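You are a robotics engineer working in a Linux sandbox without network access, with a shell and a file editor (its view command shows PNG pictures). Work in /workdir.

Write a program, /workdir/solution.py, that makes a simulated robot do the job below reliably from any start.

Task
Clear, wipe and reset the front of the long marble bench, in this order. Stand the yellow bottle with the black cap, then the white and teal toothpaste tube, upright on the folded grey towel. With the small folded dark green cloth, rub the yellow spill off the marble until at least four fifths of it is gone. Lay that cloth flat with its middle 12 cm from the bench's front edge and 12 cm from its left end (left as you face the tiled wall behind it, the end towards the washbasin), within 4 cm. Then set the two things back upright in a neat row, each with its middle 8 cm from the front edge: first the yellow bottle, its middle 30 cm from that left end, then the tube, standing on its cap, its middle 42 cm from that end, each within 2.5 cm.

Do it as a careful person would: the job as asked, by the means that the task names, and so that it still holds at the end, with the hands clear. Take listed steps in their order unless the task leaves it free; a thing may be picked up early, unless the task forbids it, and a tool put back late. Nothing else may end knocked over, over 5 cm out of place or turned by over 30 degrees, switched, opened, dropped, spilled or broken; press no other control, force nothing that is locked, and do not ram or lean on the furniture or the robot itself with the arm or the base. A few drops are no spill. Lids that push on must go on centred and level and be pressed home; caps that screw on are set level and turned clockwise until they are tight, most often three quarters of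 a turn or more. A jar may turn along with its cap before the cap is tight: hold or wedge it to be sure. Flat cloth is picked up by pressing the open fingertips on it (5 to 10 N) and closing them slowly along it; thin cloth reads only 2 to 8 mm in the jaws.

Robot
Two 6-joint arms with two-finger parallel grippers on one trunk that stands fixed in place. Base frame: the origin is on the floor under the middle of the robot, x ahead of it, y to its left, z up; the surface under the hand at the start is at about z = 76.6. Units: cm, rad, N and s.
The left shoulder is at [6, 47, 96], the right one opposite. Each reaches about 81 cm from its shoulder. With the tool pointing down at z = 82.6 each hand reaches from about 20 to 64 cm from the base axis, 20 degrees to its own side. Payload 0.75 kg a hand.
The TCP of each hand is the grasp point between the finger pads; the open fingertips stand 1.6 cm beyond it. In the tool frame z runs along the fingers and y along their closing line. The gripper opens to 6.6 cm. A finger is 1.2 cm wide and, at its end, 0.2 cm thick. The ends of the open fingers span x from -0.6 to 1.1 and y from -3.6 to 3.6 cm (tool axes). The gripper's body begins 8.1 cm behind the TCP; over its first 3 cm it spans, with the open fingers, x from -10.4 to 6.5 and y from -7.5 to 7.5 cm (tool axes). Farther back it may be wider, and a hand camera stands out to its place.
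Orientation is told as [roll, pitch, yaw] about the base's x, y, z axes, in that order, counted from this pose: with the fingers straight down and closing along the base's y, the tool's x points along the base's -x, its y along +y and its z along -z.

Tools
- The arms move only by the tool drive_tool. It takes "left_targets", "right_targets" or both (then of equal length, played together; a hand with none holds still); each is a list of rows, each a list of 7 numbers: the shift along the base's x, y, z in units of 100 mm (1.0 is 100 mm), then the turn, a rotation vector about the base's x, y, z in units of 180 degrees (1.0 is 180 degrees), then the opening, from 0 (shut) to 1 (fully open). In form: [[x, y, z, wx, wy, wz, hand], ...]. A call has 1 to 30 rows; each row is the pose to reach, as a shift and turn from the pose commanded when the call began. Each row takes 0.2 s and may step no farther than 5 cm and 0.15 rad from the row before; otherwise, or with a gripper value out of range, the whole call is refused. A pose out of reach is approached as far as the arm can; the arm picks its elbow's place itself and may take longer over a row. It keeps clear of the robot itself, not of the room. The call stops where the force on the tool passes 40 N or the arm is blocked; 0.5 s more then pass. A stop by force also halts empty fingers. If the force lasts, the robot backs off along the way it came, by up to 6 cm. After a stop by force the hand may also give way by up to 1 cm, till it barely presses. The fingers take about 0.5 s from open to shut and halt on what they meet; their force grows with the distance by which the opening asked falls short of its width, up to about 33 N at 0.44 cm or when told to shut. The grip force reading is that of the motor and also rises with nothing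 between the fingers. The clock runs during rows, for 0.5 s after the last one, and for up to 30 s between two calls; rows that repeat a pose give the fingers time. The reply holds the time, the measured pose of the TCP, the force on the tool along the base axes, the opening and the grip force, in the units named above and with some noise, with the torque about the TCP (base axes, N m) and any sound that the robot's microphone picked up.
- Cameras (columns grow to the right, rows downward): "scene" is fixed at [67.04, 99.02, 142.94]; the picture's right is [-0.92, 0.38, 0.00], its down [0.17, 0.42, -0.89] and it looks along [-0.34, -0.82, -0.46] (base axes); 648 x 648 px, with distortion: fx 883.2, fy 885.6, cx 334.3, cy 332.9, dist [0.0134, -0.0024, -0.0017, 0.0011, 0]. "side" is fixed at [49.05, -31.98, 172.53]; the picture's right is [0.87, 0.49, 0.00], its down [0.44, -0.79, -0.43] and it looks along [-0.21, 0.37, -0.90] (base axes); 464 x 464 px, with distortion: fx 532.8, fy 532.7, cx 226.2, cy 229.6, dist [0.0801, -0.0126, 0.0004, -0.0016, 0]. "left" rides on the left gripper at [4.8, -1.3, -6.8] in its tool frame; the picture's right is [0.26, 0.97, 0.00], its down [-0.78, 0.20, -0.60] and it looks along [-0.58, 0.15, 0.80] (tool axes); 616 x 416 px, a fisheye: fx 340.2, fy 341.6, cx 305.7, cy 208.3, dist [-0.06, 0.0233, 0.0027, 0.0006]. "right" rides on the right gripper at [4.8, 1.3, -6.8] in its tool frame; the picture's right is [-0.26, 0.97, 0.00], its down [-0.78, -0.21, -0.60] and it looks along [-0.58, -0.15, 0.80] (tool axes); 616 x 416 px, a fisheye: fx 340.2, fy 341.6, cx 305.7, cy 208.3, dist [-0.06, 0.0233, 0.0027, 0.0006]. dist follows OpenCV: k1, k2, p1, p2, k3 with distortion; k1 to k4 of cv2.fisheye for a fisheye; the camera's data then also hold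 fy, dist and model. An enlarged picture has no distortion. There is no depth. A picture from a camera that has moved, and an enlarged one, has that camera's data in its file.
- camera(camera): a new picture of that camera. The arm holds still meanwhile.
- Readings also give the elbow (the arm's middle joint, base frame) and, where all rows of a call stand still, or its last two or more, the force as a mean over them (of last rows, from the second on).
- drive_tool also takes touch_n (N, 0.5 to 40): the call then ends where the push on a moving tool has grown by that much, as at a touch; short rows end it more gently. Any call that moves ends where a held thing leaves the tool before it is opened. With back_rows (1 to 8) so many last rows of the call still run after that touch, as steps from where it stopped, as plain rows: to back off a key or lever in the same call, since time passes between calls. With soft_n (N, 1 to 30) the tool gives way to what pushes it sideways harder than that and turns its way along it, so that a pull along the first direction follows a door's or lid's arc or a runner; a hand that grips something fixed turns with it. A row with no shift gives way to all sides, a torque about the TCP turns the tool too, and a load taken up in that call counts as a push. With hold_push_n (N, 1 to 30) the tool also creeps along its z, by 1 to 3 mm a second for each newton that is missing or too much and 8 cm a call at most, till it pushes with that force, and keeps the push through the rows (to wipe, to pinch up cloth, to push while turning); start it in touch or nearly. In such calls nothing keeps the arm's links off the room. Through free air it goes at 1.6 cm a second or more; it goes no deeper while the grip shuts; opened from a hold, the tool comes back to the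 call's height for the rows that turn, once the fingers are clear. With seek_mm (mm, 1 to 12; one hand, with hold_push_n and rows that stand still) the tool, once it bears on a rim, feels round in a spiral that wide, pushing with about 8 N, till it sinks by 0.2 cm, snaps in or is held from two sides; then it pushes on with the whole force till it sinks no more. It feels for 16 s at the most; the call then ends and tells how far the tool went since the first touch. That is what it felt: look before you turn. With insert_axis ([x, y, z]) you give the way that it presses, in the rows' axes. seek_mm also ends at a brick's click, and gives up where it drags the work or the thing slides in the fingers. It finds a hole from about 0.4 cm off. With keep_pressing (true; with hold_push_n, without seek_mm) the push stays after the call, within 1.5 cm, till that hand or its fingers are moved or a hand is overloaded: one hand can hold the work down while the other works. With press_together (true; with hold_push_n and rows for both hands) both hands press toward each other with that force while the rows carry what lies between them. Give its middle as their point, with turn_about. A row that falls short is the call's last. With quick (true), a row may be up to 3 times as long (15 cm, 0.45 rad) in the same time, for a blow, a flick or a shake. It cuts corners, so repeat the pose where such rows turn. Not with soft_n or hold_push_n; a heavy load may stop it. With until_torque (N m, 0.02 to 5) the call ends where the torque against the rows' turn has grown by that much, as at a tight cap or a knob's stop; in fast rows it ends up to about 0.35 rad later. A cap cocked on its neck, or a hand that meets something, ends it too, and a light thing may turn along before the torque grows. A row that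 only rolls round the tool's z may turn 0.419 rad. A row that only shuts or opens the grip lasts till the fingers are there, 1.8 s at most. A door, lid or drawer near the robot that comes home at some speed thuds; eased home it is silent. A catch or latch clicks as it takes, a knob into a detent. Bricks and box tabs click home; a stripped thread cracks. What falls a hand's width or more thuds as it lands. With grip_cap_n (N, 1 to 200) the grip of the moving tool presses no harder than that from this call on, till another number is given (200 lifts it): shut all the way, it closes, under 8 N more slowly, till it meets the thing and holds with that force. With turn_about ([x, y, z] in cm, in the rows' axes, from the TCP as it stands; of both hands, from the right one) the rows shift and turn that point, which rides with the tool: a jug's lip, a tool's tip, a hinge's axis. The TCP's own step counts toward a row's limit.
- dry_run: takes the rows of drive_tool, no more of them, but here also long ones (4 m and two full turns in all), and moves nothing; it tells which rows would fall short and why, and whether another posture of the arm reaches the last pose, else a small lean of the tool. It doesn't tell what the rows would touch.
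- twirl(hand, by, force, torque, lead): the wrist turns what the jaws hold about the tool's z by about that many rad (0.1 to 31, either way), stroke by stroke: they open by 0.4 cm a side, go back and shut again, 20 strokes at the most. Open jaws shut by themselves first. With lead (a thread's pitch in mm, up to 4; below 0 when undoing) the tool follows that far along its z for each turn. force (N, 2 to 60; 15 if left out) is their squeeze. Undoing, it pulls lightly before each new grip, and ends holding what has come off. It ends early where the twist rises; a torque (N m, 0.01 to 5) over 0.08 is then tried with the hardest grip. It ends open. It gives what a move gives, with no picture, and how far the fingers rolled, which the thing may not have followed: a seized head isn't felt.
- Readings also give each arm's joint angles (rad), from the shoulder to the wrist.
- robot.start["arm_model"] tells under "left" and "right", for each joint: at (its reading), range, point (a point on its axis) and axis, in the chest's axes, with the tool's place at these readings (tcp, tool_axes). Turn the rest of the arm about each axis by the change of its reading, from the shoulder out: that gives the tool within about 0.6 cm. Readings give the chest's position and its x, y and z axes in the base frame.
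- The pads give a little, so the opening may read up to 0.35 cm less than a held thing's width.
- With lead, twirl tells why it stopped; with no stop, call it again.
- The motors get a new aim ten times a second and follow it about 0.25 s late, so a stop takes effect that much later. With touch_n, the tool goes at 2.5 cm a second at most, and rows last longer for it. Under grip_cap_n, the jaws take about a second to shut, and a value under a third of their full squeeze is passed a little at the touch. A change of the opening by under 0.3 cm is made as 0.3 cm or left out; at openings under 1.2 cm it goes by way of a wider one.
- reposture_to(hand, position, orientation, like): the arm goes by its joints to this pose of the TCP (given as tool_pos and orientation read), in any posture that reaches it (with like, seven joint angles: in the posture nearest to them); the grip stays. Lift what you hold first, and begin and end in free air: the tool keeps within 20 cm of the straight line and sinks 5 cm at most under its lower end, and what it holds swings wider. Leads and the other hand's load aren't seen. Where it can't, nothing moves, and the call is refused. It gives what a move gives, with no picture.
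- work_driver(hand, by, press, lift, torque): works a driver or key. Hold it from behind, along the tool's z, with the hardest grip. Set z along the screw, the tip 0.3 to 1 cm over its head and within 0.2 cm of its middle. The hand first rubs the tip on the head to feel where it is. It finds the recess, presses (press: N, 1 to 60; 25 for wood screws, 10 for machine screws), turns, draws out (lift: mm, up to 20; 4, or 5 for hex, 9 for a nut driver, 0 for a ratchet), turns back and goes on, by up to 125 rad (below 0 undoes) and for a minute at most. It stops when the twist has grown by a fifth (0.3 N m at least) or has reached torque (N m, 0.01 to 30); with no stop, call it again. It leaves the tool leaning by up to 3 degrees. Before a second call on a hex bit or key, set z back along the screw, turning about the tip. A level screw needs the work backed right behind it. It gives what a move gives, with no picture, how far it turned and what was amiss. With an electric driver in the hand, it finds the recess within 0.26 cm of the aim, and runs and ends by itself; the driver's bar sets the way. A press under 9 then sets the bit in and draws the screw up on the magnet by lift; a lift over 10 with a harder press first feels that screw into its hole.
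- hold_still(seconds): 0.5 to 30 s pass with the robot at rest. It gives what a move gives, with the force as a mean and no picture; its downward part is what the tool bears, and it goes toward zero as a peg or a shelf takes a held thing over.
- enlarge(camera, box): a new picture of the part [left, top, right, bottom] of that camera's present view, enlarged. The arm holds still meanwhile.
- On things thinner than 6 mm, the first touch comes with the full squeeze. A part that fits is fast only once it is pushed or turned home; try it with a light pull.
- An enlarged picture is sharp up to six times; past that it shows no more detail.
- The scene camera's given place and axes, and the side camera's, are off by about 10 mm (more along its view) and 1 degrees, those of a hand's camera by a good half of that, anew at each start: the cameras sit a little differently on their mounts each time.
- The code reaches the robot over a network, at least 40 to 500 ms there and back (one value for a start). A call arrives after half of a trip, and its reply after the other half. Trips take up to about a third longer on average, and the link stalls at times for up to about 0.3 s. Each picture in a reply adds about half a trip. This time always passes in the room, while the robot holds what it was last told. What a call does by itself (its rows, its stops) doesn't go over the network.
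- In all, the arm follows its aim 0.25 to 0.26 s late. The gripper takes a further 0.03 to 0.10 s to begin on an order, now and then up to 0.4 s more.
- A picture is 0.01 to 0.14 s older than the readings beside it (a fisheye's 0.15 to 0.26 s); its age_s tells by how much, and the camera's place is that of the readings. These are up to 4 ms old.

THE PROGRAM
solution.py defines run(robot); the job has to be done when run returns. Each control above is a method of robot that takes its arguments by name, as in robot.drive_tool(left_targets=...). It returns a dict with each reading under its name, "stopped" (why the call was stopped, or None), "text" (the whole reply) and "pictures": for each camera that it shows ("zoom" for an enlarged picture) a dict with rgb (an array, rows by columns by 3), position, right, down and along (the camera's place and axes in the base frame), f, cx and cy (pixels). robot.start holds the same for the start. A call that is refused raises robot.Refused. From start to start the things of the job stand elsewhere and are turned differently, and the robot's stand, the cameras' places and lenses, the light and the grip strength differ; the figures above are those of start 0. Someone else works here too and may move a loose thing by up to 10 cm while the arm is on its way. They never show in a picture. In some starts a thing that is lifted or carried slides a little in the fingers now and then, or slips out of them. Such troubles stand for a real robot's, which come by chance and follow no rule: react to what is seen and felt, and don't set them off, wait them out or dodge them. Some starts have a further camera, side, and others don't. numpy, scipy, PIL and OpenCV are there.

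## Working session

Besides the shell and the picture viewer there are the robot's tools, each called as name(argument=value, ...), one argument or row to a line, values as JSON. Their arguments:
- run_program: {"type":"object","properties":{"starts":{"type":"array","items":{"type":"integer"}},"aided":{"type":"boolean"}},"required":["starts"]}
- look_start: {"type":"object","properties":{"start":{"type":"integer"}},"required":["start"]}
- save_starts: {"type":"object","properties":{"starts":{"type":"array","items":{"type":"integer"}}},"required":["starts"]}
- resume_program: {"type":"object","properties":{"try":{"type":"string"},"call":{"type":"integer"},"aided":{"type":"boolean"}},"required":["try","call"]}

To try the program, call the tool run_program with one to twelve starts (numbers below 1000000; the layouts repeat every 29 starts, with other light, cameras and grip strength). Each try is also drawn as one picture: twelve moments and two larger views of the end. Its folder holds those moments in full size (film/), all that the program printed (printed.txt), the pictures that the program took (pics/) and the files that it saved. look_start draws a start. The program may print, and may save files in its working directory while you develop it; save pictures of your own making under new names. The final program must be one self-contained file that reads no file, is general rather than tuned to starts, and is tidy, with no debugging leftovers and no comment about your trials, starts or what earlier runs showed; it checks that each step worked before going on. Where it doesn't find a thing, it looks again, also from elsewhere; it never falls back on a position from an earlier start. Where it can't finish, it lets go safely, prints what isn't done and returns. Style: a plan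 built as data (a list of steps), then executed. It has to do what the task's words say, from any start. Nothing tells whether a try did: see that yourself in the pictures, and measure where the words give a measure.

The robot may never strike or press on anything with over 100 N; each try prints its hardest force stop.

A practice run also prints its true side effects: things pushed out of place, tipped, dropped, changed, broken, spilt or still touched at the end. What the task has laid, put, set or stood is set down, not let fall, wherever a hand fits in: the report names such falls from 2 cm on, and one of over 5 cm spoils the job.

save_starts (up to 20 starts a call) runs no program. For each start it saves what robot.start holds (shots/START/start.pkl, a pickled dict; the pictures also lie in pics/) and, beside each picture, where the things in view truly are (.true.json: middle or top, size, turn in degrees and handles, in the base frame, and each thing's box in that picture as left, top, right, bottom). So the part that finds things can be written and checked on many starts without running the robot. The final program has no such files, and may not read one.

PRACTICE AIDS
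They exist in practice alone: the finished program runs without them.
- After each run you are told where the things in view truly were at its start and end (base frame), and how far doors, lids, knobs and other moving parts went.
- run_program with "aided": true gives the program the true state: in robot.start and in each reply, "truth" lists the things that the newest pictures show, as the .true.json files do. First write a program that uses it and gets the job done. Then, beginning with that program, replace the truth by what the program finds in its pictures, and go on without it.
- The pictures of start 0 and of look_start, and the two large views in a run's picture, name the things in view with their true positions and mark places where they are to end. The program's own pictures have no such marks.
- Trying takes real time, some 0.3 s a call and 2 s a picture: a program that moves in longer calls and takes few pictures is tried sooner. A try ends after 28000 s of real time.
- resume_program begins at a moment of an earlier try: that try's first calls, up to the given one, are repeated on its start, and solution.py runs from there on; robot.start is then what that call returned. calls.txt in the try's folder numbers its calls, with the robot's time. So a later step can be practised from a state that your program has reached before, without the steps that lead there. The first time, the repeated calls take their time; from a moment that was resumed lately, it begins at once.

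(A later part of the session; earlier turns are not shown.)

View /workdir/dev/m1.png

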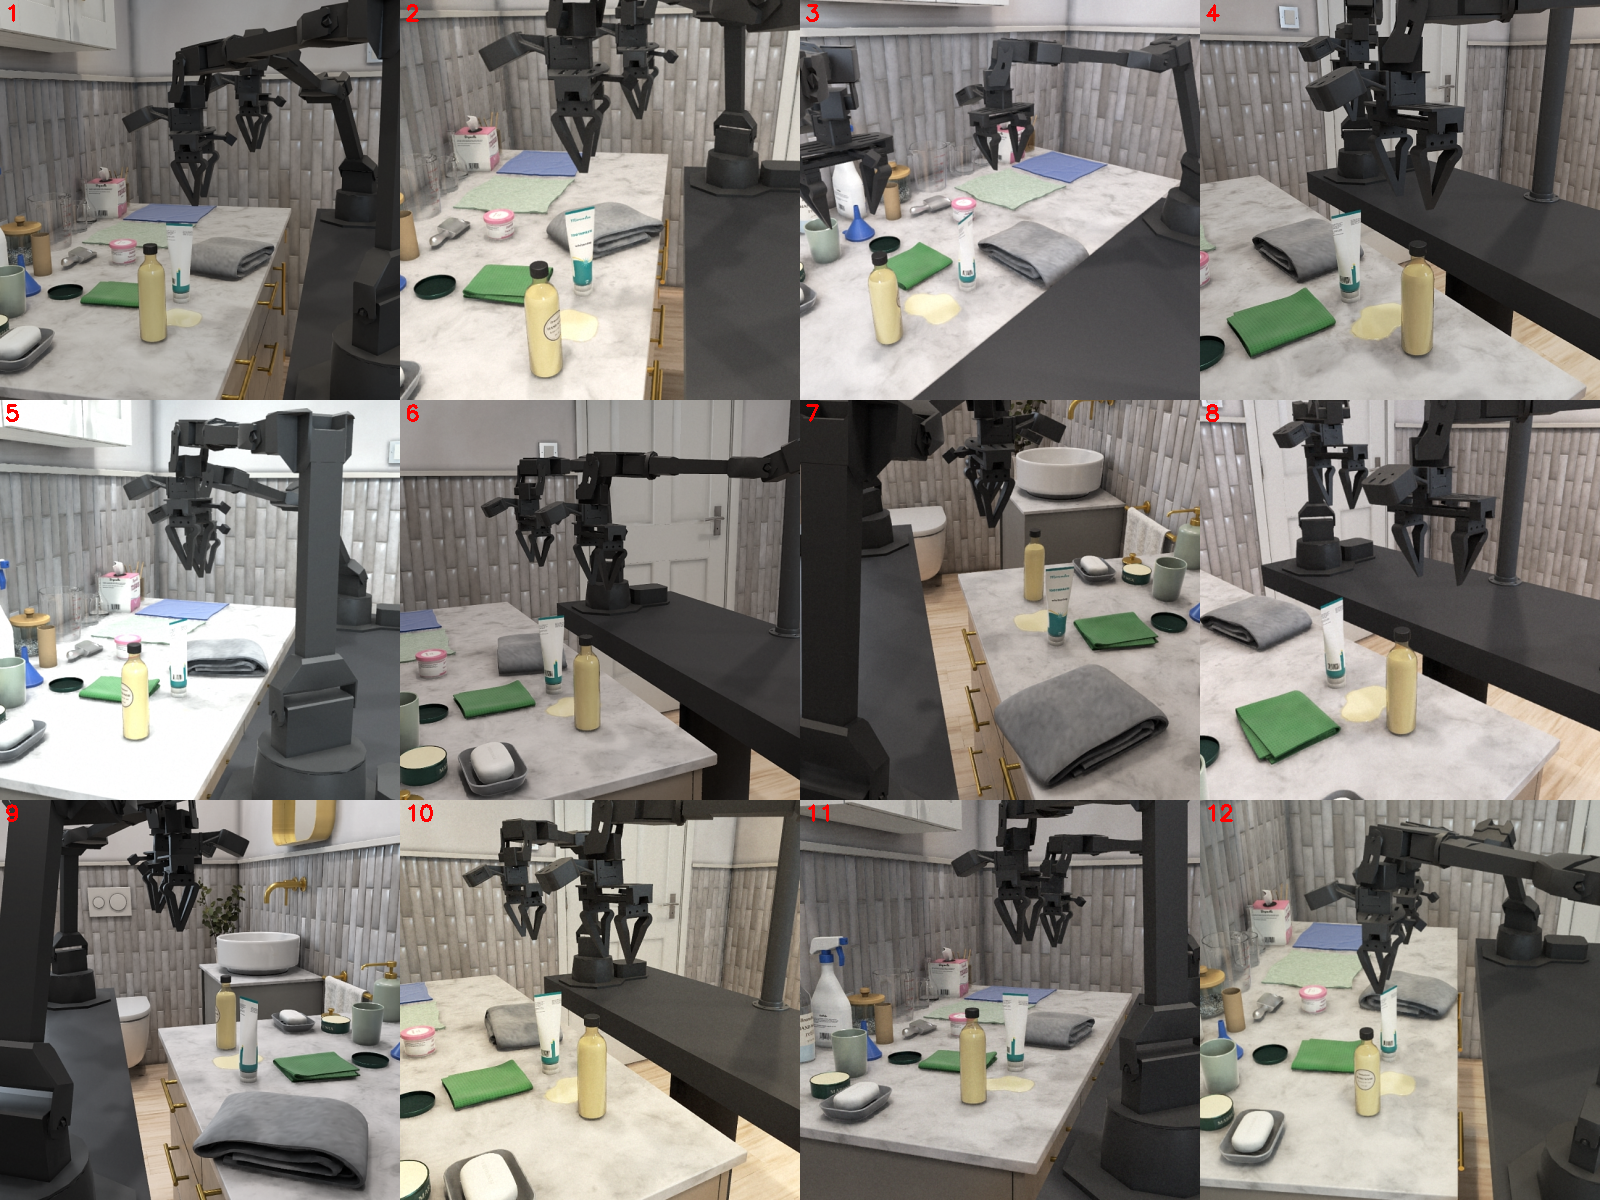

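View /workdir/dev/m2.png

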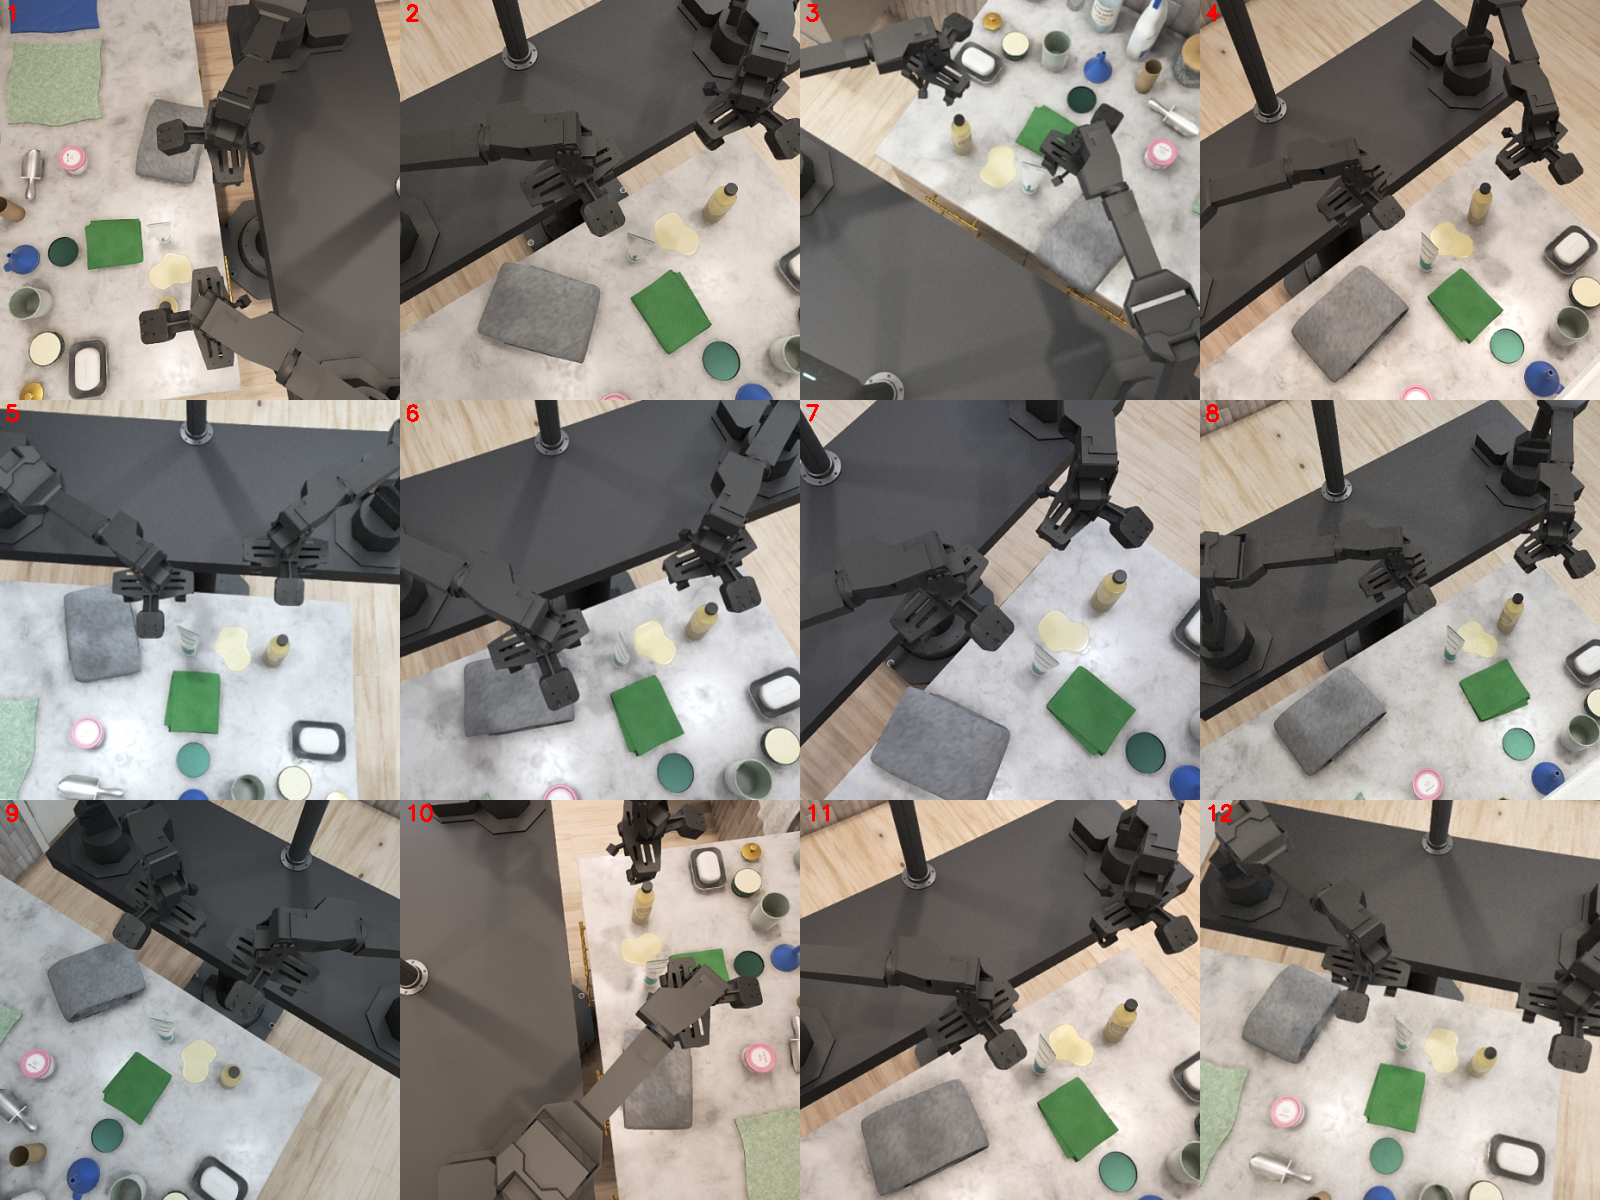

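View /workdir/dev/m3.png

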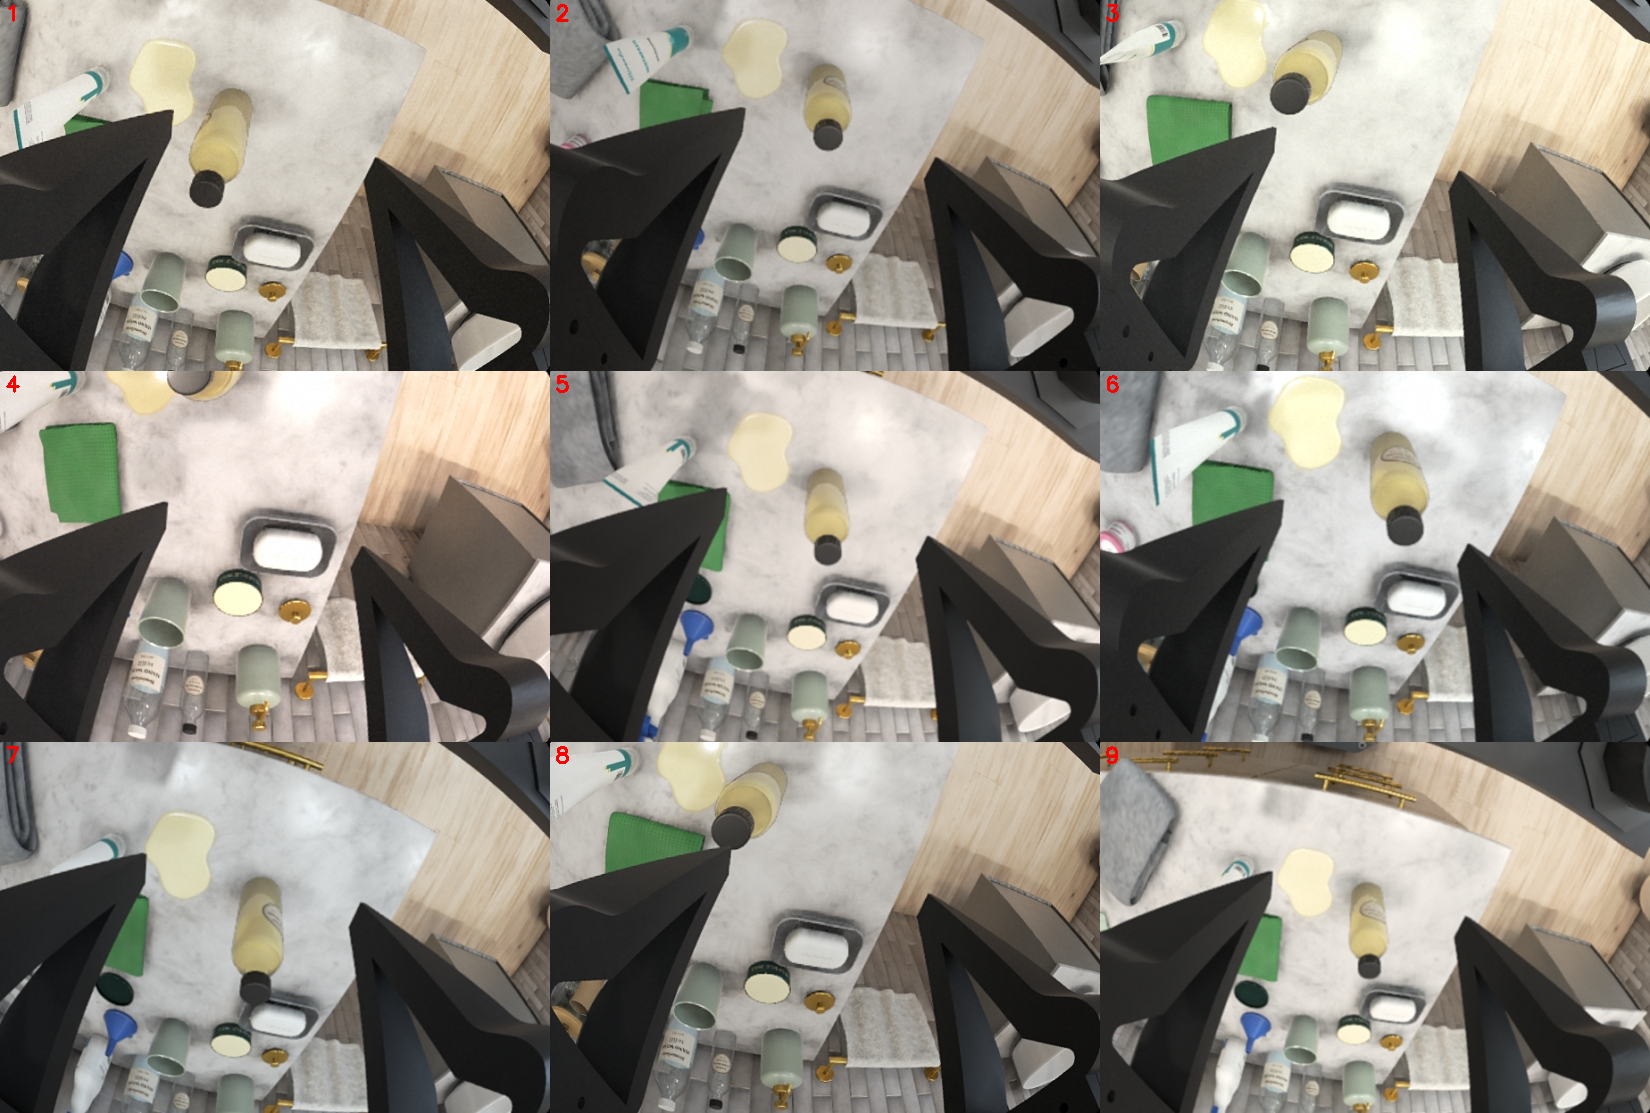

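View /workdir/dev/m4.png

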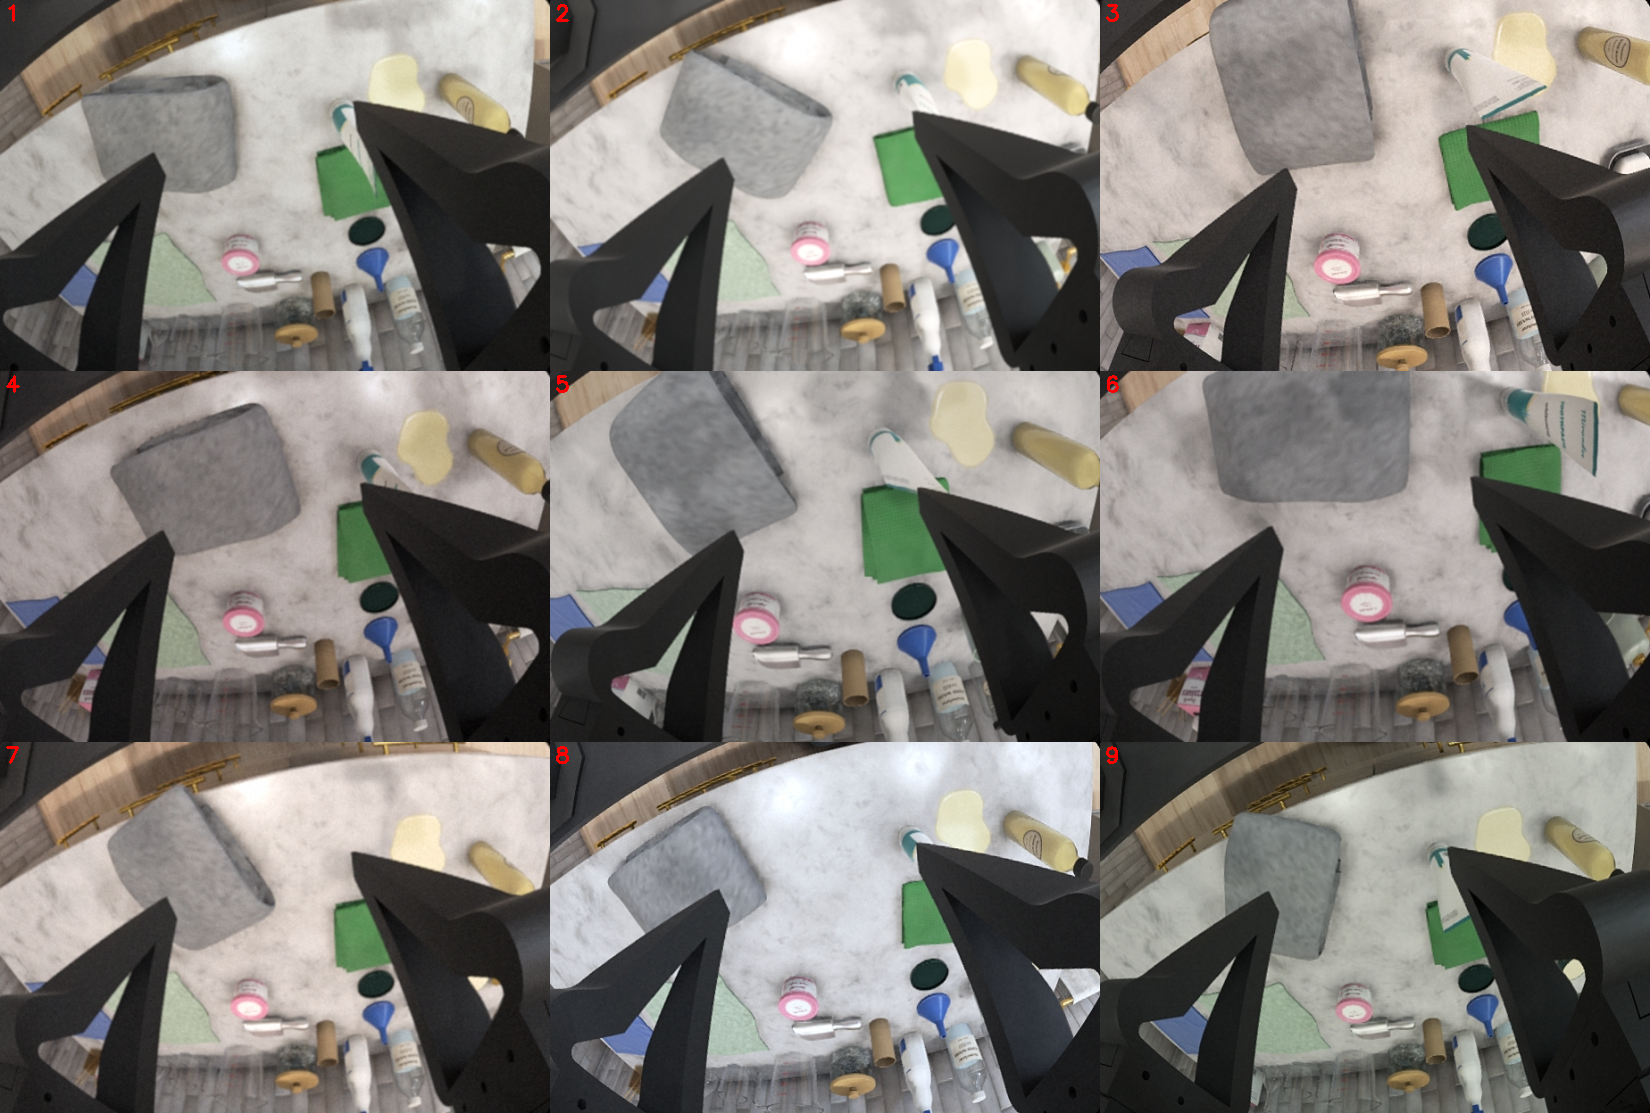

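```bash
cd /workdir; cat > dev/lib.py <<'E'
import pickle, json, glob, os, numpy as np, cv2
from scipy.spatial.transform import Rotation as Rot
def load(s):
    d=pickle.load(open(f'/workdir/shots/{s}/start.pkl','rb'))
    T={}
    for f in glob.glob(f'/workdir/shots/{s}/pics/*.true.json')+glob.glob(f'/workdir/shots/{(s+29)%58}/pics/*.true.json')+glob.glob(f'/workdir/shots/{s%29}/pics/*.true.json'):
        for t in json.load(open(f))['things']: T.setdefault(t['name'],t)
    return d,T
class Cam:
    def __init__(s,p):
        s.rgb=p.get('rgb'); s.pos=np.array(p['position'],float)
        R=np.array([p['right'],p['down'],p['along']],float).T
        u,_,vt=np.linalg.svd(R); s.R=u@vt
        s.f=p['f']; s.fy=p.get('fy',p['f']); s.cx=p['cx']; s.cy=p['cy']; s.dist=np.array(p.get('dist',[0]*5),float); s.model=p.get('model','radial')
    def proj(s,P,pos=None,R=None):
        pos=s.pos if pos is None else pos; R=s.R if R is None else R
        q=(np.asarray(P,float)-pos)@R
        if s.model=='fisheye':
            r=np.hypot(q[...,0],q[...,1])+1e-12; th=np.arctan2(r,q[...,2]); k=s.dist
            td=th*(1+k[0]*th**2+k[1]*th**4+k[2]*th**6+k[3]*th**8)
            x=q[...,0]/r*td; y=q[...,1]/r*td
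        else:
            a=q[...,0]/q[...,2]; b=q[...,1]/q[...,2]; k=s.dist; r2=a*a+b*b
            g=1+k[0]*r2+k[1]*r2**2+k[4]*r2**3
            x=a*g+2*k[2]*a*b+k[3]*(r2+2*a*a); y=b*g+k[2]*(r2+2*b*b)+2*k[3]*a*b
        return np.stack([s.f*x+s.cx,s.fy*y+s.cy],-1)
    def rays_cam(s,uv):
        uv=np.asarray(uv,float); x=(uv[...,0]-s.cx)/s.f; y=(uv[...,1]-s.cy)/s.fy; k=s.dist
        if s.model=='fisheye':
            td=np.hypot(x,y)+1e-12; th=td.copy()
            for _ in range(8): th=td/(1+k[0]*th**2+k[1]*th**4+k[2]*th**6+k[3]*th**8)
            return np.stack([x/td*np.sin(th),y/td*np.sin(th),np.cos(th)],-1)
        a,b=x.copy(),y.copy()
        for _ in range(8):
            r2=a*a+b*b; g=1+k[0]*r2+k[1]*r2**2+k[4]*r2**3
            a,b=(x-2*k[2]*a*b-k[3]*(r2+2*a*a))/g,(y-k[2]*(r2+2*b*b)-2*k[3]*a*b)/g
        v=np.stack([a,b,np.ones_like(a)],-1); return v/np.linalg.norm(v,axis=-1,keepdims=True)
    def onplane(s,uv,z):
        d=s.rays_cam(uv)@s.R.T
        return s.pos+d*((z-s.pos[2])/d[...,2])[...,None]
def draw(im,cam,P,col,sc=1,closed=False):
    uv=(cam.proj(P)+0.5)*sc-0.5
    cv2.polylines(im,[np.round(uv*16).astype(np.int32)],closed,col,1,cv2.LINE_AA,4)
def circ(c,r,z,n=40):
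    a=np.linspace(0,2*np.pi,n); return np.stack([c[0]+r*np.cos(a),c[1]+r*np.sin(a),z+0*a],-1)
def rect(c,yaw,a,b,z):
    u=np.array([np.cos(yaw),np.sin(yaw),0]); v=np.array([-u[1],u[0],0]); c=np.array([c[0],c[1],z])
    K=[c+u*a/2*i+v*b/2*j for i,j in [(1,1),(1,-1),(-1,-1),(-1,1),(1,1)]]
    return np.vstack([np.linspace(K[i],K[i+1],10) for i in range(4)])
def overlay(cam,T,sc=1):
    im=cv2.resize(cam.rgb[:,:,::-1],None,fx=sc,fy=sc,interpolation=cv2.INTER_CUBIC)
    if 'front of the bench' in T:
        F=T['front of the bench']['top']; x0=F[0]-13; y0=F[1]+67
        draw(im,cam,np.linspace([x0,y0,76.6],[x0,y0-90,76.6],40),(0,0,255),sc)
        draw(im,cam,np.linspace([x0,y0,76.6],[x0+55,y0,76.6],40),(0,0,255),sc)
    b=T['hand wash bottle']['centre']
    draw(im,cam,circ(b,2.4,b[2]-8.4),(255,0,0),sc); draw(im,cam,circ(b,1.25,b[2]+8.7),(255,0,255),sc)
    t=T['toothpaste tube']; c=t['centre']
    draw(im,cam,circ(c,1.6,c[2]-8.2),(255,0,0),sc); draw(im,cam,rect(c,np.radians(t['yaw']),5.6,0.1,c[2]+8.3),(255,0,255),sc)
    t=T['folded cleaning cloth']; draw(im,cam,rect(t['centre'],np.radians(t['yaw']),14.6,12.6,77.6),(0,255,255),sc)
    t=T['folded hand towel']; draw(im,cam,rect(t['centre'],np.radians(t['yaw']),23.8,17.6,79.3),(0,255,255),sc)
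    return im
E
cat > dev/ov.py <<'E'
import sys; sys.path.insert(0,'dev')
from lib import *
ims=[]
for s in [0,1,2,5]:
    d,T=load(s)
    ims.append(np.hstack([overlay(Cam(d['pictures'][c]),T,1.25) for c in ['right','left']]))
cv2.imwrite('dev/m.png',np.vstack(ims[:3]))
E
python3 dev/ov.py
```

```text
(no output)
```

View /workdir/dev/m.png

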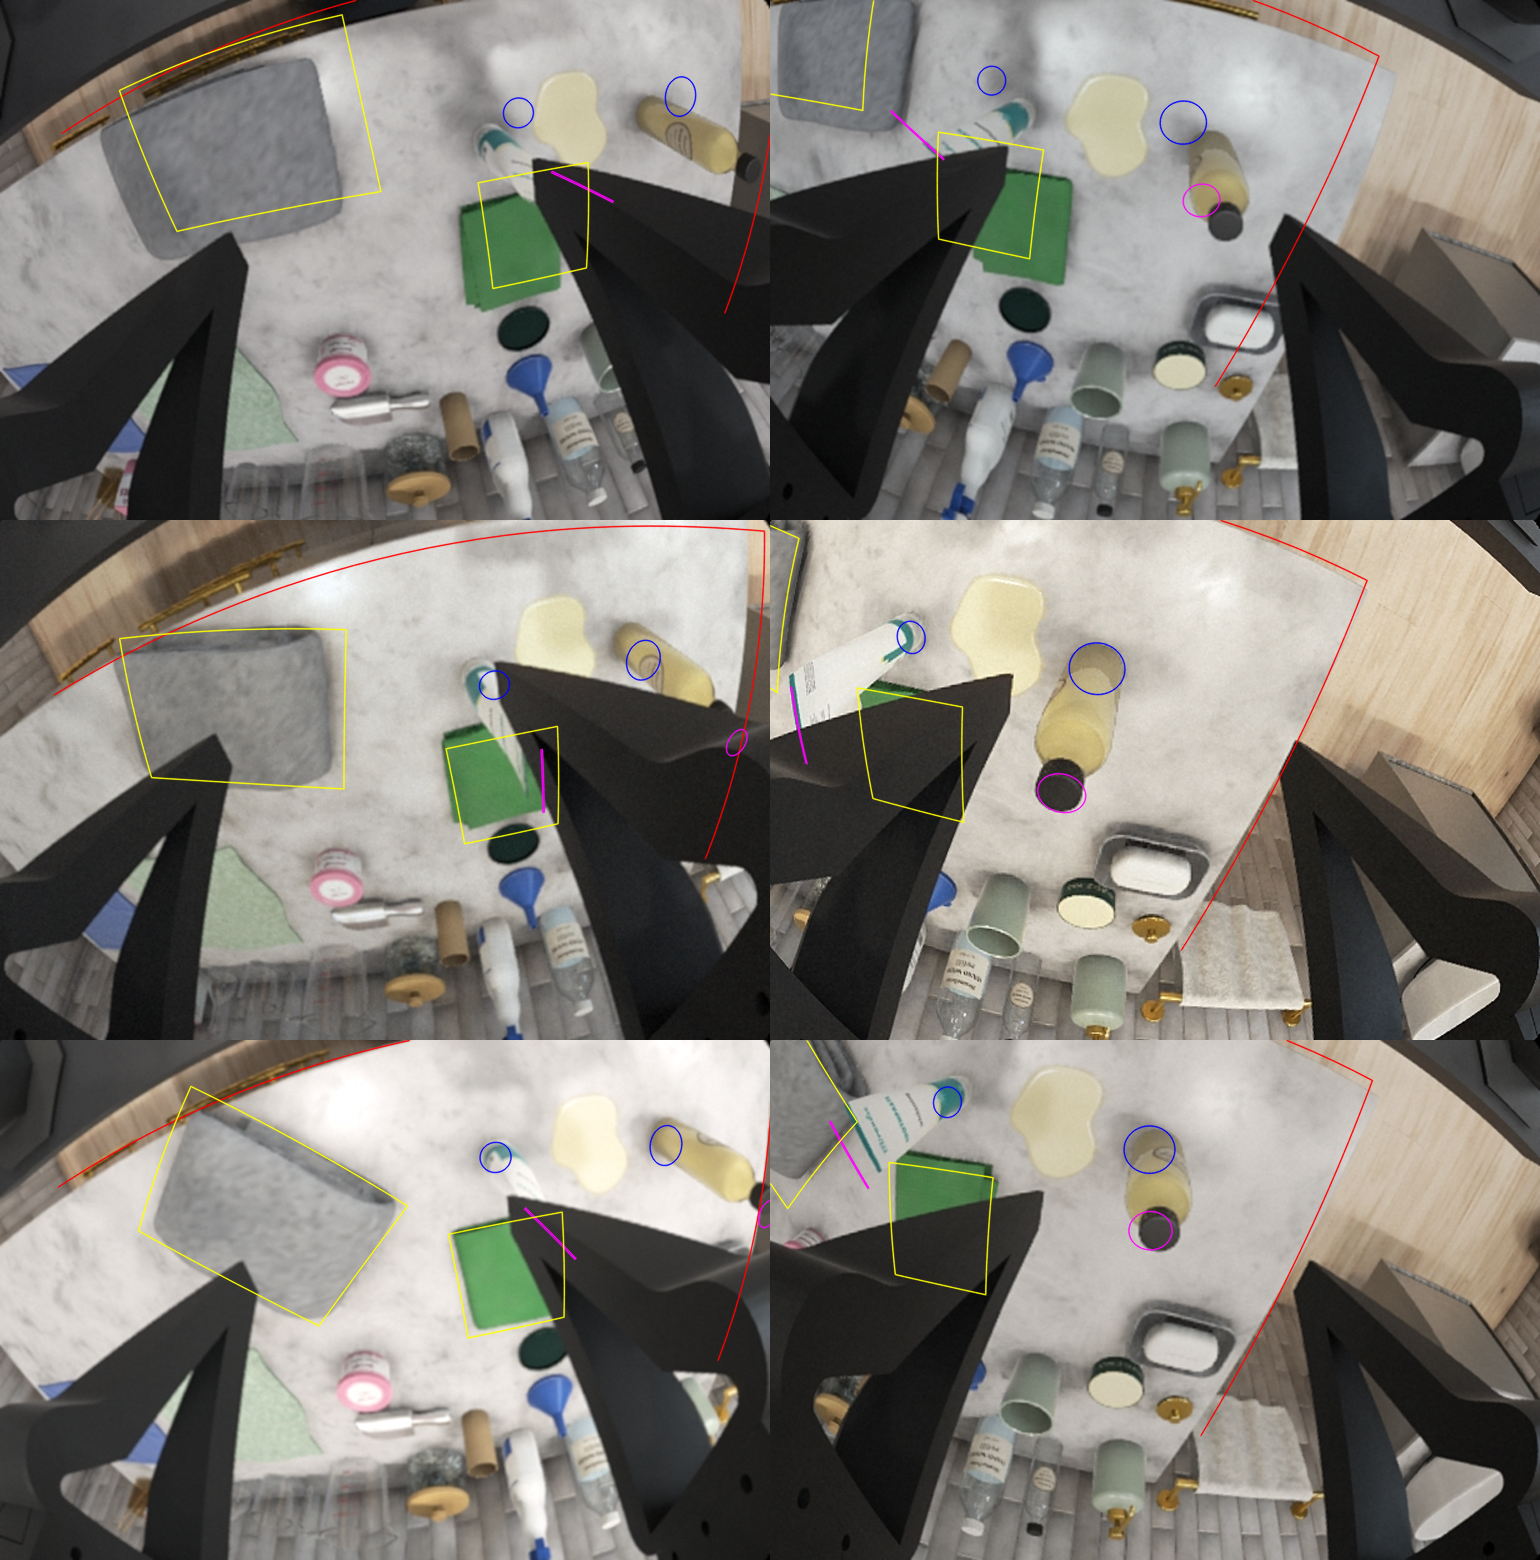

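```bash
cd /workdir; cat > dev/kin.py <<'E'
import numpy as np
from scipy.spatial.transform import Rotation as Rot
DOWN=np.diag([-1.,1.,-1.])
def rv(v): return Rot.from_rotvec(v).as_matrix()
def ori2R(o): return Rot.from_euler('xyz',o).as_matrix()@DOWN
def R2ori(R): return Rot.from_matrix(R@DOWN).as_euler('xyz')
def leanR(az,lean,spin=0.):
    return rv([0,0,az])@rv([0,-lean,0])@DOWN@rv([0,0,spin])
J=[0,1,3,4,5,6]
class Arm:
    def __init__(s,start,side):
        m=start['arm_model'][side]; c=np.array(start['chest position']); 
        s.q0=np.array(m['at'])[J]; s.lim=np.array(m['range'])[J]
        s.pt=np.array(m['point'])[J]+c; s.ax=np.array(m['axis'])[J]; s.ax/=np.linalg.norm(s.ax,axis=1,keepdims=True)
        s.tcp=np.array(m['tcp'])+c; u,_,vt=np.linalg.svd(np.array(m['tool_axes']).T); s.R0=u@vt
    def fk(s,q):
        R=np.eye(3); t=np.zeros(3); P=[];A=[]
        for i in range(6):
            P.append(R@s.pt[i]+t); A.append(R@s.ax[i])
            Ri=rv(s.ax[i]*(q[i]-s.q0[i])); t=t+R@(s.pt[i]-Ri@s.pt[i]); R=R@Ri
        return R@s.tcp+t,R@s.R0,np.array(P),np.array(A)
    def ik(s,p,R,q=None,n=60):
        q=s.q0.copy() if q is None else np.array(q,float)
        for _ in range(n):
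            p1,R1,P,A=s.fk(q); e=np.r_[p-p1,20*Rot.from_matrix(R@R1.T).as_rotvec()]
            if np.linalg.norm(e)<0.01: break
            Jm=np.vstack([np.cross(A,p1-P).T,20*A.T])
            dq=Jm.T@np.linalg.solve(Jm@Jm.T+1.0*np.eye(6),e); dq*=min(1,0.3/np.abs(dq).max())
            q=np.clip(q+dq,s.lim[:,0],s.lim[:,1])
        return q,np.linalg.norm(e)
E
cat > dev/t1.py <<'E'
import sys; sys.path.insert(0,'dev')
from lib import *; from kin import *
np.set_printoptions(precision=2,suppress=True,linewidth=150)
d,T=load(0)
for side in ['left','right']:
    a=Arm(d,side); p,R,P,A=a.fk(a.q0); print(p,R2ori(R),d[side+'_orientation'],np.linalg.norm(np.diff(P,axis=0),axis=1), np.linalg.norm(P[4]-p))
a=Arm(d,'right')
for pos in [(43,4,87),(36,12,87),(31,12,87),(35,-25,93),(34,-39,93),(31,-20,93),(45,-29,93)]:
    az=np.arctan2(pos[1]+47,pos[0]-6)
    for lean in [0,20,35,45,60]:
        q,e=a.ik(np.array(pos,float),leanR(az,np.radians(lean)))
        print(pos,lean,q,round(e,2),a.fk(q)[2][2],a.fk(q)[2][4])
E
python3 dev/t1.py
```

```text
[ 30.3   18.43 111.93] [ 0.01  0.01 -0.  ] [0.005, 0.005, -0.002] [ 4.8  30.59 20.   10.   10.47] 19.970663484221035
[ 27.93  -7.96 109.72] [-0.01  0.    0.  ] [-0.008, 0.005, 0.004] [ 4.81 30.58 20.   10.   10.47] 19.971061564173297
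(43, 4, 87) 0 [ 0.94  1.09  0.33  0.    1.64 -0.  ] 4.3 [ 23.24 -23.23 104.52] [ 40.68   0.8  108.82]
(43, 4, 87) 20 [ 0.94  0.86  0.88 -0.    1.05 -0.  ] 0.0 [ 21.64 -25.44 111.  ] [ 38.99  -1.53 105.77]
(43, 4, 87) 35 [ 0.94  0.7   1.27 -0.    0.56 -0.  ] 0.01 [ 20.04 -27.64 115.04] [ 36.27  -5.27 103.36]
(43, 4, 87) 45 [ 0.94  0.65  1.44 -0.    0.26  0.  ] 0.0 [ 19.48 -28.42 116.2 ] [ 34.71  -7.43 101.12]
(43, 4, 87) 60 [ 0.94  0.65  1.63 -0.   -0.18  0.  ] 0.01 [ 19.4  -28.54 116.36] [ 32.85 -10.    96.99]
(36, 12, 87) 0 [ 1.1   1.22  0.03  0.    1.75 -0.  ] 5.93 [ 19.7  -20.07 100.65] [ 32.63   5.37 109.93]
(36, 12, 87) 20 [ 1.1   1.09  0.43 -0.    1.27 -0.  ] 0.0 [ 19.32 -20.81 104.45] [ 32.9    5.91 105.77]
(36, 12, 87) 35 [ 1.1   0.82  1.04 -0.    0.67 -0.  ] 0.0 [ 17.79 -23.81 112.05] [ 30.81   1.79 103.36]
(36, 12, 87) 45 [ 1.1   0.75  1.25 -0.    0.35  0.  ] 0.0 [ 17.27 -24.83 113.78] [ 29.6   -0.59 101.12]
(36, 12, 87) 60 [ 1.1   0.73  1.46 -0.   -0.09  0.  ] 0.01 [ 17.08 -25.22 114.37] [28.17 -3.42 96.99]
(31, 12, 87) 0 [ 1.17  1.22  0.14  0.    1.72 -0.  ] 3.8 [ 17.79 -19.18 100.65] [ 29.23   7.83 106.95]
(31, 12, 87) 20 [ 1.17  0.92  0.77 -0.    1.1  -0.  ] 0.0 [ 16.72 -21.71 109.42] [ 28.34   5.71 105.77]
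(31, 12, 87) 35 [ 1.17  0.74  1.2  -0.    0.59 -0.  ] 0.01 [ 15.6  -24.33 114.13] [ 26.53   1.45 103.36]
(31, 12, 87) 45 [ 1.17  0.69  1.38 -0.    0.29  0.  ] 0.0 [ 15.2  -25.28 115.44] [ 25.49  -1.   101.12]
(31, 12, 87) 60 [ 1.17  0.67  1.57 -0.   -0.15  0.  ] 0.0 [ 15.11 -25.5  115.73] [24.26 -3.93 96.99]
(35, -25, 93) 0 [ 0.65  0.1   1.89 -0.    1.15 -0.  ] 0.01 [ 13.18 -41.56 125.21] [ 35.   -25.01 112.96]
(35, -25, 93) 20 [ 0.65 -0.09  2.17 -0.    0.71  0.  ] 0.01 [  8.69 -44.97 126.39] [ 29.55 -29.13 111.77]
(35, -25, 93) 35 [ 0.65 -0.18  2.37 -0.    0.35  0.  ] 0.0 [  6.3  -46.78 126.57] [ 25.87 -31.92 109.36]
(35, -25, 93) 45 [ 0.65 -0.21  2.49 -0.01  0.08  0.01] 0.01 [  5.55 -47.35 126.57] [ 23.74 -33.53 107.12]
(35, -25, 93) 60 [ 0.65 -0.18  2.65  0.   -0.38 -0.  ] 0.0 [  6.45 -46.67 126.57] [ 21.22 -35.45 102.99]
(34, -39, 93) 0 [ 0.28 -0.12  2.16  0.    1.1  -0.  ] 0.0 [  8.25 -46.37 126.48] [ 34.   -39.   112.97]
(34, -39, 93) 20 [ 0.28 -0.33  2.4  -0.    0.72  0.  ] 0.01 [  2.21 -48.1  126.32] [ 27.43 -40.87 111.77]
(34, -39, 93) 35 [ 0.28 -0.44  2.59 -0.    0.39  0.  ] 0.0 [ -1.25 -49.09 125.63] [ 22.99 -42.15 109.36]
(34, -39, 93) 45 [ 0.28 -0.49  2.71 -0.01  0.14  0.01] 0.01 [ -2.56 -49.47 125.25] [ 20.42 -42.87 107.12]
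(34, -39, 93) 60 [ 0.29 -0.46  2.88 -3.05  0.32  3.05] 0.59 [ -1.69 -49.26 125.51] [ 17.35 -43.67 103.  ]
(31, -20, 93) 0 [ 0.82  0.12  1.87 -0.    1.16 -0.  ] 0.0 [ 12.36 -40.14 125.1 ] [ 31.   -20.   112.97]
(31, -20, 93) 20 [ 0.82 -0.07  2.15 -0.    0.72 -0.  ] 0.0 [  8.55 -44.26 126.34] [ 26.36 -25.01 111.77]
(31, -20, 93) 35 [ 0.82 -0.17  2.35 -0.    0.35  0.  ] 0.0 [  6.52 -46.44 126.56] [ 23.22 -28.4  109.36]
(31, -20, 93) 45 [ 0.82 -0.2   2.48 -0.01  0.08  0.01] 0.01 [  5.89 -47.13 126.57] [ 21.4  -30.35 107.12]
(31, -20, 93) 60 [ 0.82 -0.16  2.64  0.   -0.38 -0.  ] 0.0 [  6.64 -46.31 126.56] [ 19.25 -32.69 102.99]
(45, -29, 93) 0 [ 0.43  0.3   1.6   0.    1.24 -0.  ] 0.0 [ 19.28 -40.88 122.85] [ 45.   -29.   112.97]
(45, -29, 93) 20 [ 0.43  0.11  1.92 -0.    0.76 -0.  ] 0.0 [ 14.41 -43.12 125.14] [ 38.8  -31.86 111.77]
(45, -29, 93) 35 [ 0.43  0.02  2.14 -0.    0.38  0.  ] 0.0 [ 11.87 -44.3  125.88] [ 34.6  -33.8  109.36]
(45, -29, 93) 45 [ 0.43 -0.01  2.27 -0.01  0.1   0.01] 0.01 [ 11.05 -44.67 126.06] [ 32.18 -34.91 107.12]
(45, -29, 93) 60 [ 0.43  0.01  2.43  0.   -0.35 -0.  ] 0.0 [ 11.73 -44.36 125.91] [ 29.3  -36.25 102.99]
```

```bash
cd /workdir; cat > dev/exp_base.py <<'E'
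import pickle, time
class Log:
    def __init__(s,robot):
        s.r=robot; s.log=[('start',{},robot.start)]; s.last=robot.start; s.Refused=robot.Refused
    def call(s,name,**k):
        t=time.time(); out=getattr(s.r,name)(**k); s.log.append((name,k,out))
        if 'left_tool_pos' in out: s.last=out
        return out
    def pose(s,h): return np.array(s.last[h+'_tool_pos']),ori2R(s.last[h+'_orientation'])
    def rows(s,h,p,R,g,n=None,speed=3.0):
        p0,R0=s.pose(h); d=np.array(p,float)-p0; w=Rot.from_matrix(R@R0.T).as_rotvec()
        if n is None: n=int(max(1,np.ceil(np.linalg.norm(d)/speed),np.ceil(np.linalg.norm(w)/0.12)))
        return [list(d*k/n/10)+list(w*k/n/np.pi)+[g] for k in range(1,n+1)]
    def go(s,h,p,R,g=1.0,speed=3.0,**k):
        rows=s.rows(h,p,R,g,speed=speed); rows.append(rows[-1])
        o=s.call('drive_tool',**{h+'_targets':rows},**k)
        p1,R1=s.pose(h)
        print(h,'t',o['t'],'err',np.round(p1-p,2),np.round(np.degrees(Rot.from_matrix(R1@R.T).as_rotvec()),2),'F',o[h+'_wrist_force'],'w',o[h+'_width'],o[h+'_grasp_force'],o['stopped'],list(o.get('pictures',{})))
        return o
    def save(s): pickle.dump(s.log,open('log.pkl','wb'))
SH={'left':np.array([6,47.]),'right':np.array([6,-47.])}
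def radial(h,p): return np.arctan2(p[1]-SH[h][1],p[0]-SH[h][0])
E
cat > dev/e1.py <<'E'
def run(robot):
    L=Log(robot)
    try:
        rad=np.radians
        o=L.go('right',(28,-30,110),leanR(0,0)); print(o['text']); print(o.keys())
        for p,az,lean in [((30,20,112),0,0),((24,30,112),0,-15),((30,30,104),None,0),((36,26,101),None,35),((30,15,104),None,35),((30,30,108),0.8,0),((30,20,108),-0.8,0),((30,30,112),0,0)]:
            R=leanR(radial('left',p) if az is None else az,rad(lean))
            L.go('left',p,R); L.call('camera',camera='left')
        L.go('left',(28,42,112),leanR(0,0))
        for p,az,lean in [((28,-25,112),0,-10),((28,-10,112),0,0),((30,-25,100),None,0),((34,-25,100),None,35),((32,-5,102),None,35),((33,10,102),None,35),((32,-5,104),0,10),((30,-15,108),1.5,0),((28,-25,112),0,0)]:
            R=leanR(radial('right',p) if az is None else az,rad(lean))
            L.go('right',p,R); L.call('camera',camera='right')
        print(L.call('camera',camera='scene')['text'])
    finally: L.save()
E
cat dev/kin.py dev/exp_base.py dev/e1.py > solution.py
```

```text
(no output)
```

run_program(
  starts=[0],
  aided=true,
)

```text
start 0: the program ran to its end; ended at 46 s after 37 calls; force stops 0; side effects: folded cloth was laid on the spill, not wiped over it; picture: runs/003_start0/film.png
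truly, at the start (base frame, cm): hand wash bottle middle [37.7, 23.9, 85.0], turned 7.0 degrees; folded hand towel middle [31.9, -23.3, 79.3], turned 86.0 degrees; toothpaste tube middle [37.3, 3.2, 84.8], turned -124.0 degrees; folded cleaning cloth middle [51.0, 4.0, 77.6], turned 0.0 degrees; front of the bench top [36.0, -25.0, 76.6], turned 0.0 degrees; bottle cap middle [37.7, 23.9, 93.0], turned 7.0 degrees
truly, at the end (base frame, cm): hand wash bottle middle [37.7, 23.9, 85.0], turned 7.0 degrees; folded hand towel middle [31.9, -23.3, 79.3], turned 86.0 degrees; toothpaste tube middle [37.3, 3.2, 84.8], turned -124.0 degrees; folded cleaning cloth middle [51.0, 4.0, 77.6], turned 0.0 degrees; front of the bench top [36.0, -25.0, 76.6], turned 0.0 degrees; bottle cap middle [37.7, 23.9, 93.0], turned 7.0 degrees
truly, parts that move: top left drawer slides from 0 (shut) to 420 (open) mm: 0 at the start, 0 to 0 on the way, 0 at the end; top centre drawer slides from 0 (shut) to 420 (open) mm: 0 at the start, 0 to 0 on the way, 0 at the end
ht_wrist_torque: [0.07, -0.38, -0.04]
right_width: 6.59
right_grasp_force: 0.1
right_joint angles: [0.653, -0.248, 0.0, 1.696, 0.007, 1.696, 0.654]
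right_elbow: [4.72, -47.98, 126.5]
right joints allow a turn about the tool's z of: [2.269, -3.665]
chest position: [0.0, -0.01, 95.99]
chest axes: [[1.0, 0.0, 0.0], [0.0, 1.0, 0.0], [0.0, 0.0, 1.0]]
dict_keys(['stopped', 'text', 't', 'left_tool_pos', 'left_orientation', 'left_wrist_force', 'left_wrist_torque', 'left_width', 'left_grasp_force', 'left_joint angles', 'left_elbow', 'right_tool_pos', 'right_orientation', 'right_wrist_force', 'right_wrist_torque', 'right_width', 'right_grasp_force', 'right_joint angles', 'right_elbow', "right joints allow a turn about the tool's z of", 'chest position', 'chest axes', 'truth', 'pictures'])
left t 3.4 err [ 0.17 -0.33 -0.58] [ 0.69  0.69 -0.  ] F [10.0, -13.7, 9.5] w 6.59 0.0 None []
left t 5.3 err [0.19 0.09 0.51] [-0.55 -0.62  0.26] F [9.5, -9.3, 5.6] w 6.59 0.0 None []
left t 7.4 err [-0.5   0.34  0.48] [-0.72  0.86  0.02] F [3.0, -3.5, 6.1] w 6.59 0.0 None []
left t 9.5 err [ 0.02  0.11 -0.61] [ 0.65  0.51 -0.14] F [9.5, -4.5, 3.3] w 6.59 0.0 None []
left t 11.4 err [-0.11  0.19  0.35] [-0.96 -0.84  0.31] F [-5.0, 10.7, -6.3] w 6.59 0.0 None []
left t 15.6 err [-0.04 -0.28  0.16] [ 0.69 -0.44 -0.51] F [-9.9, 5.2, -7.9] w 6.59 0.2 None []
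left t 19.3 err [ 0.17  0.15 -0.12] [0.41 0.97 0.92] F [-4.5, 7.2, -4.1] w 6.59 0.1 None []
left t 21.6 err [ 0.35 -0.54 -0.31] [ 0.69  0.51 -1.03] F [9.4, -8.1, 5.9] w 6.59 0.0 None []
left t 23.5 err [0.02 0.3  0.35] [-0.17 -0.4   0.69] F [10.7, -4.1, 5.7] w 6.59 0.0 None []
right t 24.7 err [-0.09 -0.33  0.23] [ 0.57 -1.06 -0.09] F [-9.9, -8.5, -13.8] w 6.59 0.0 None []
right t 26.8 err [-0.01  0.11 -0.1 ] [-0.29  0.29  0.52] F [-10.8, -20.0, -16.0] w 6.59 0.1 None []
right t 29.1 err [-0.03  0.25 -0.32] [-0.67  1.17 -0.52] F [10.4, 9.7, 3.9] w 6.59 0.1 None []
right t 31.3 err [-0.04 -0.09  0.  ] [0.01 0.14 0.41] F [10.4, 8.4, 3.8] w 6.59 0.1 None []
right t 33.6 err [-0.04 -0.46  0.03] [ 0.91 -0.4  -0.16] F [-8.0, -14.1, -6.6] w 6.59 0.1 None []
right t 35.7 err [ 0.08  0.19 -0.22] [-0.34  0.06 -0.09] F [-11.0, -25.8, -8.8] w 6.59 0.1 None []
right t 38.6 err [ 0.14  0.64 -1.08] [-1.86 -0.5   0.64] F [10.2, 19.6, 3.1] w 6.59 0.1 None []
right t 42.1 err [0.18 0.05 0.71] [-0.7   2.76 -0.88] F [9.8, 14.2, 5.4] w 6.59 0.0 None []
right t 45.6 err [-0.05  0.06  0.61] [-1.6  -0.81  0.39] F [8.9, 9.7, 7.0] w 6.59 0.0 None []
taken
```

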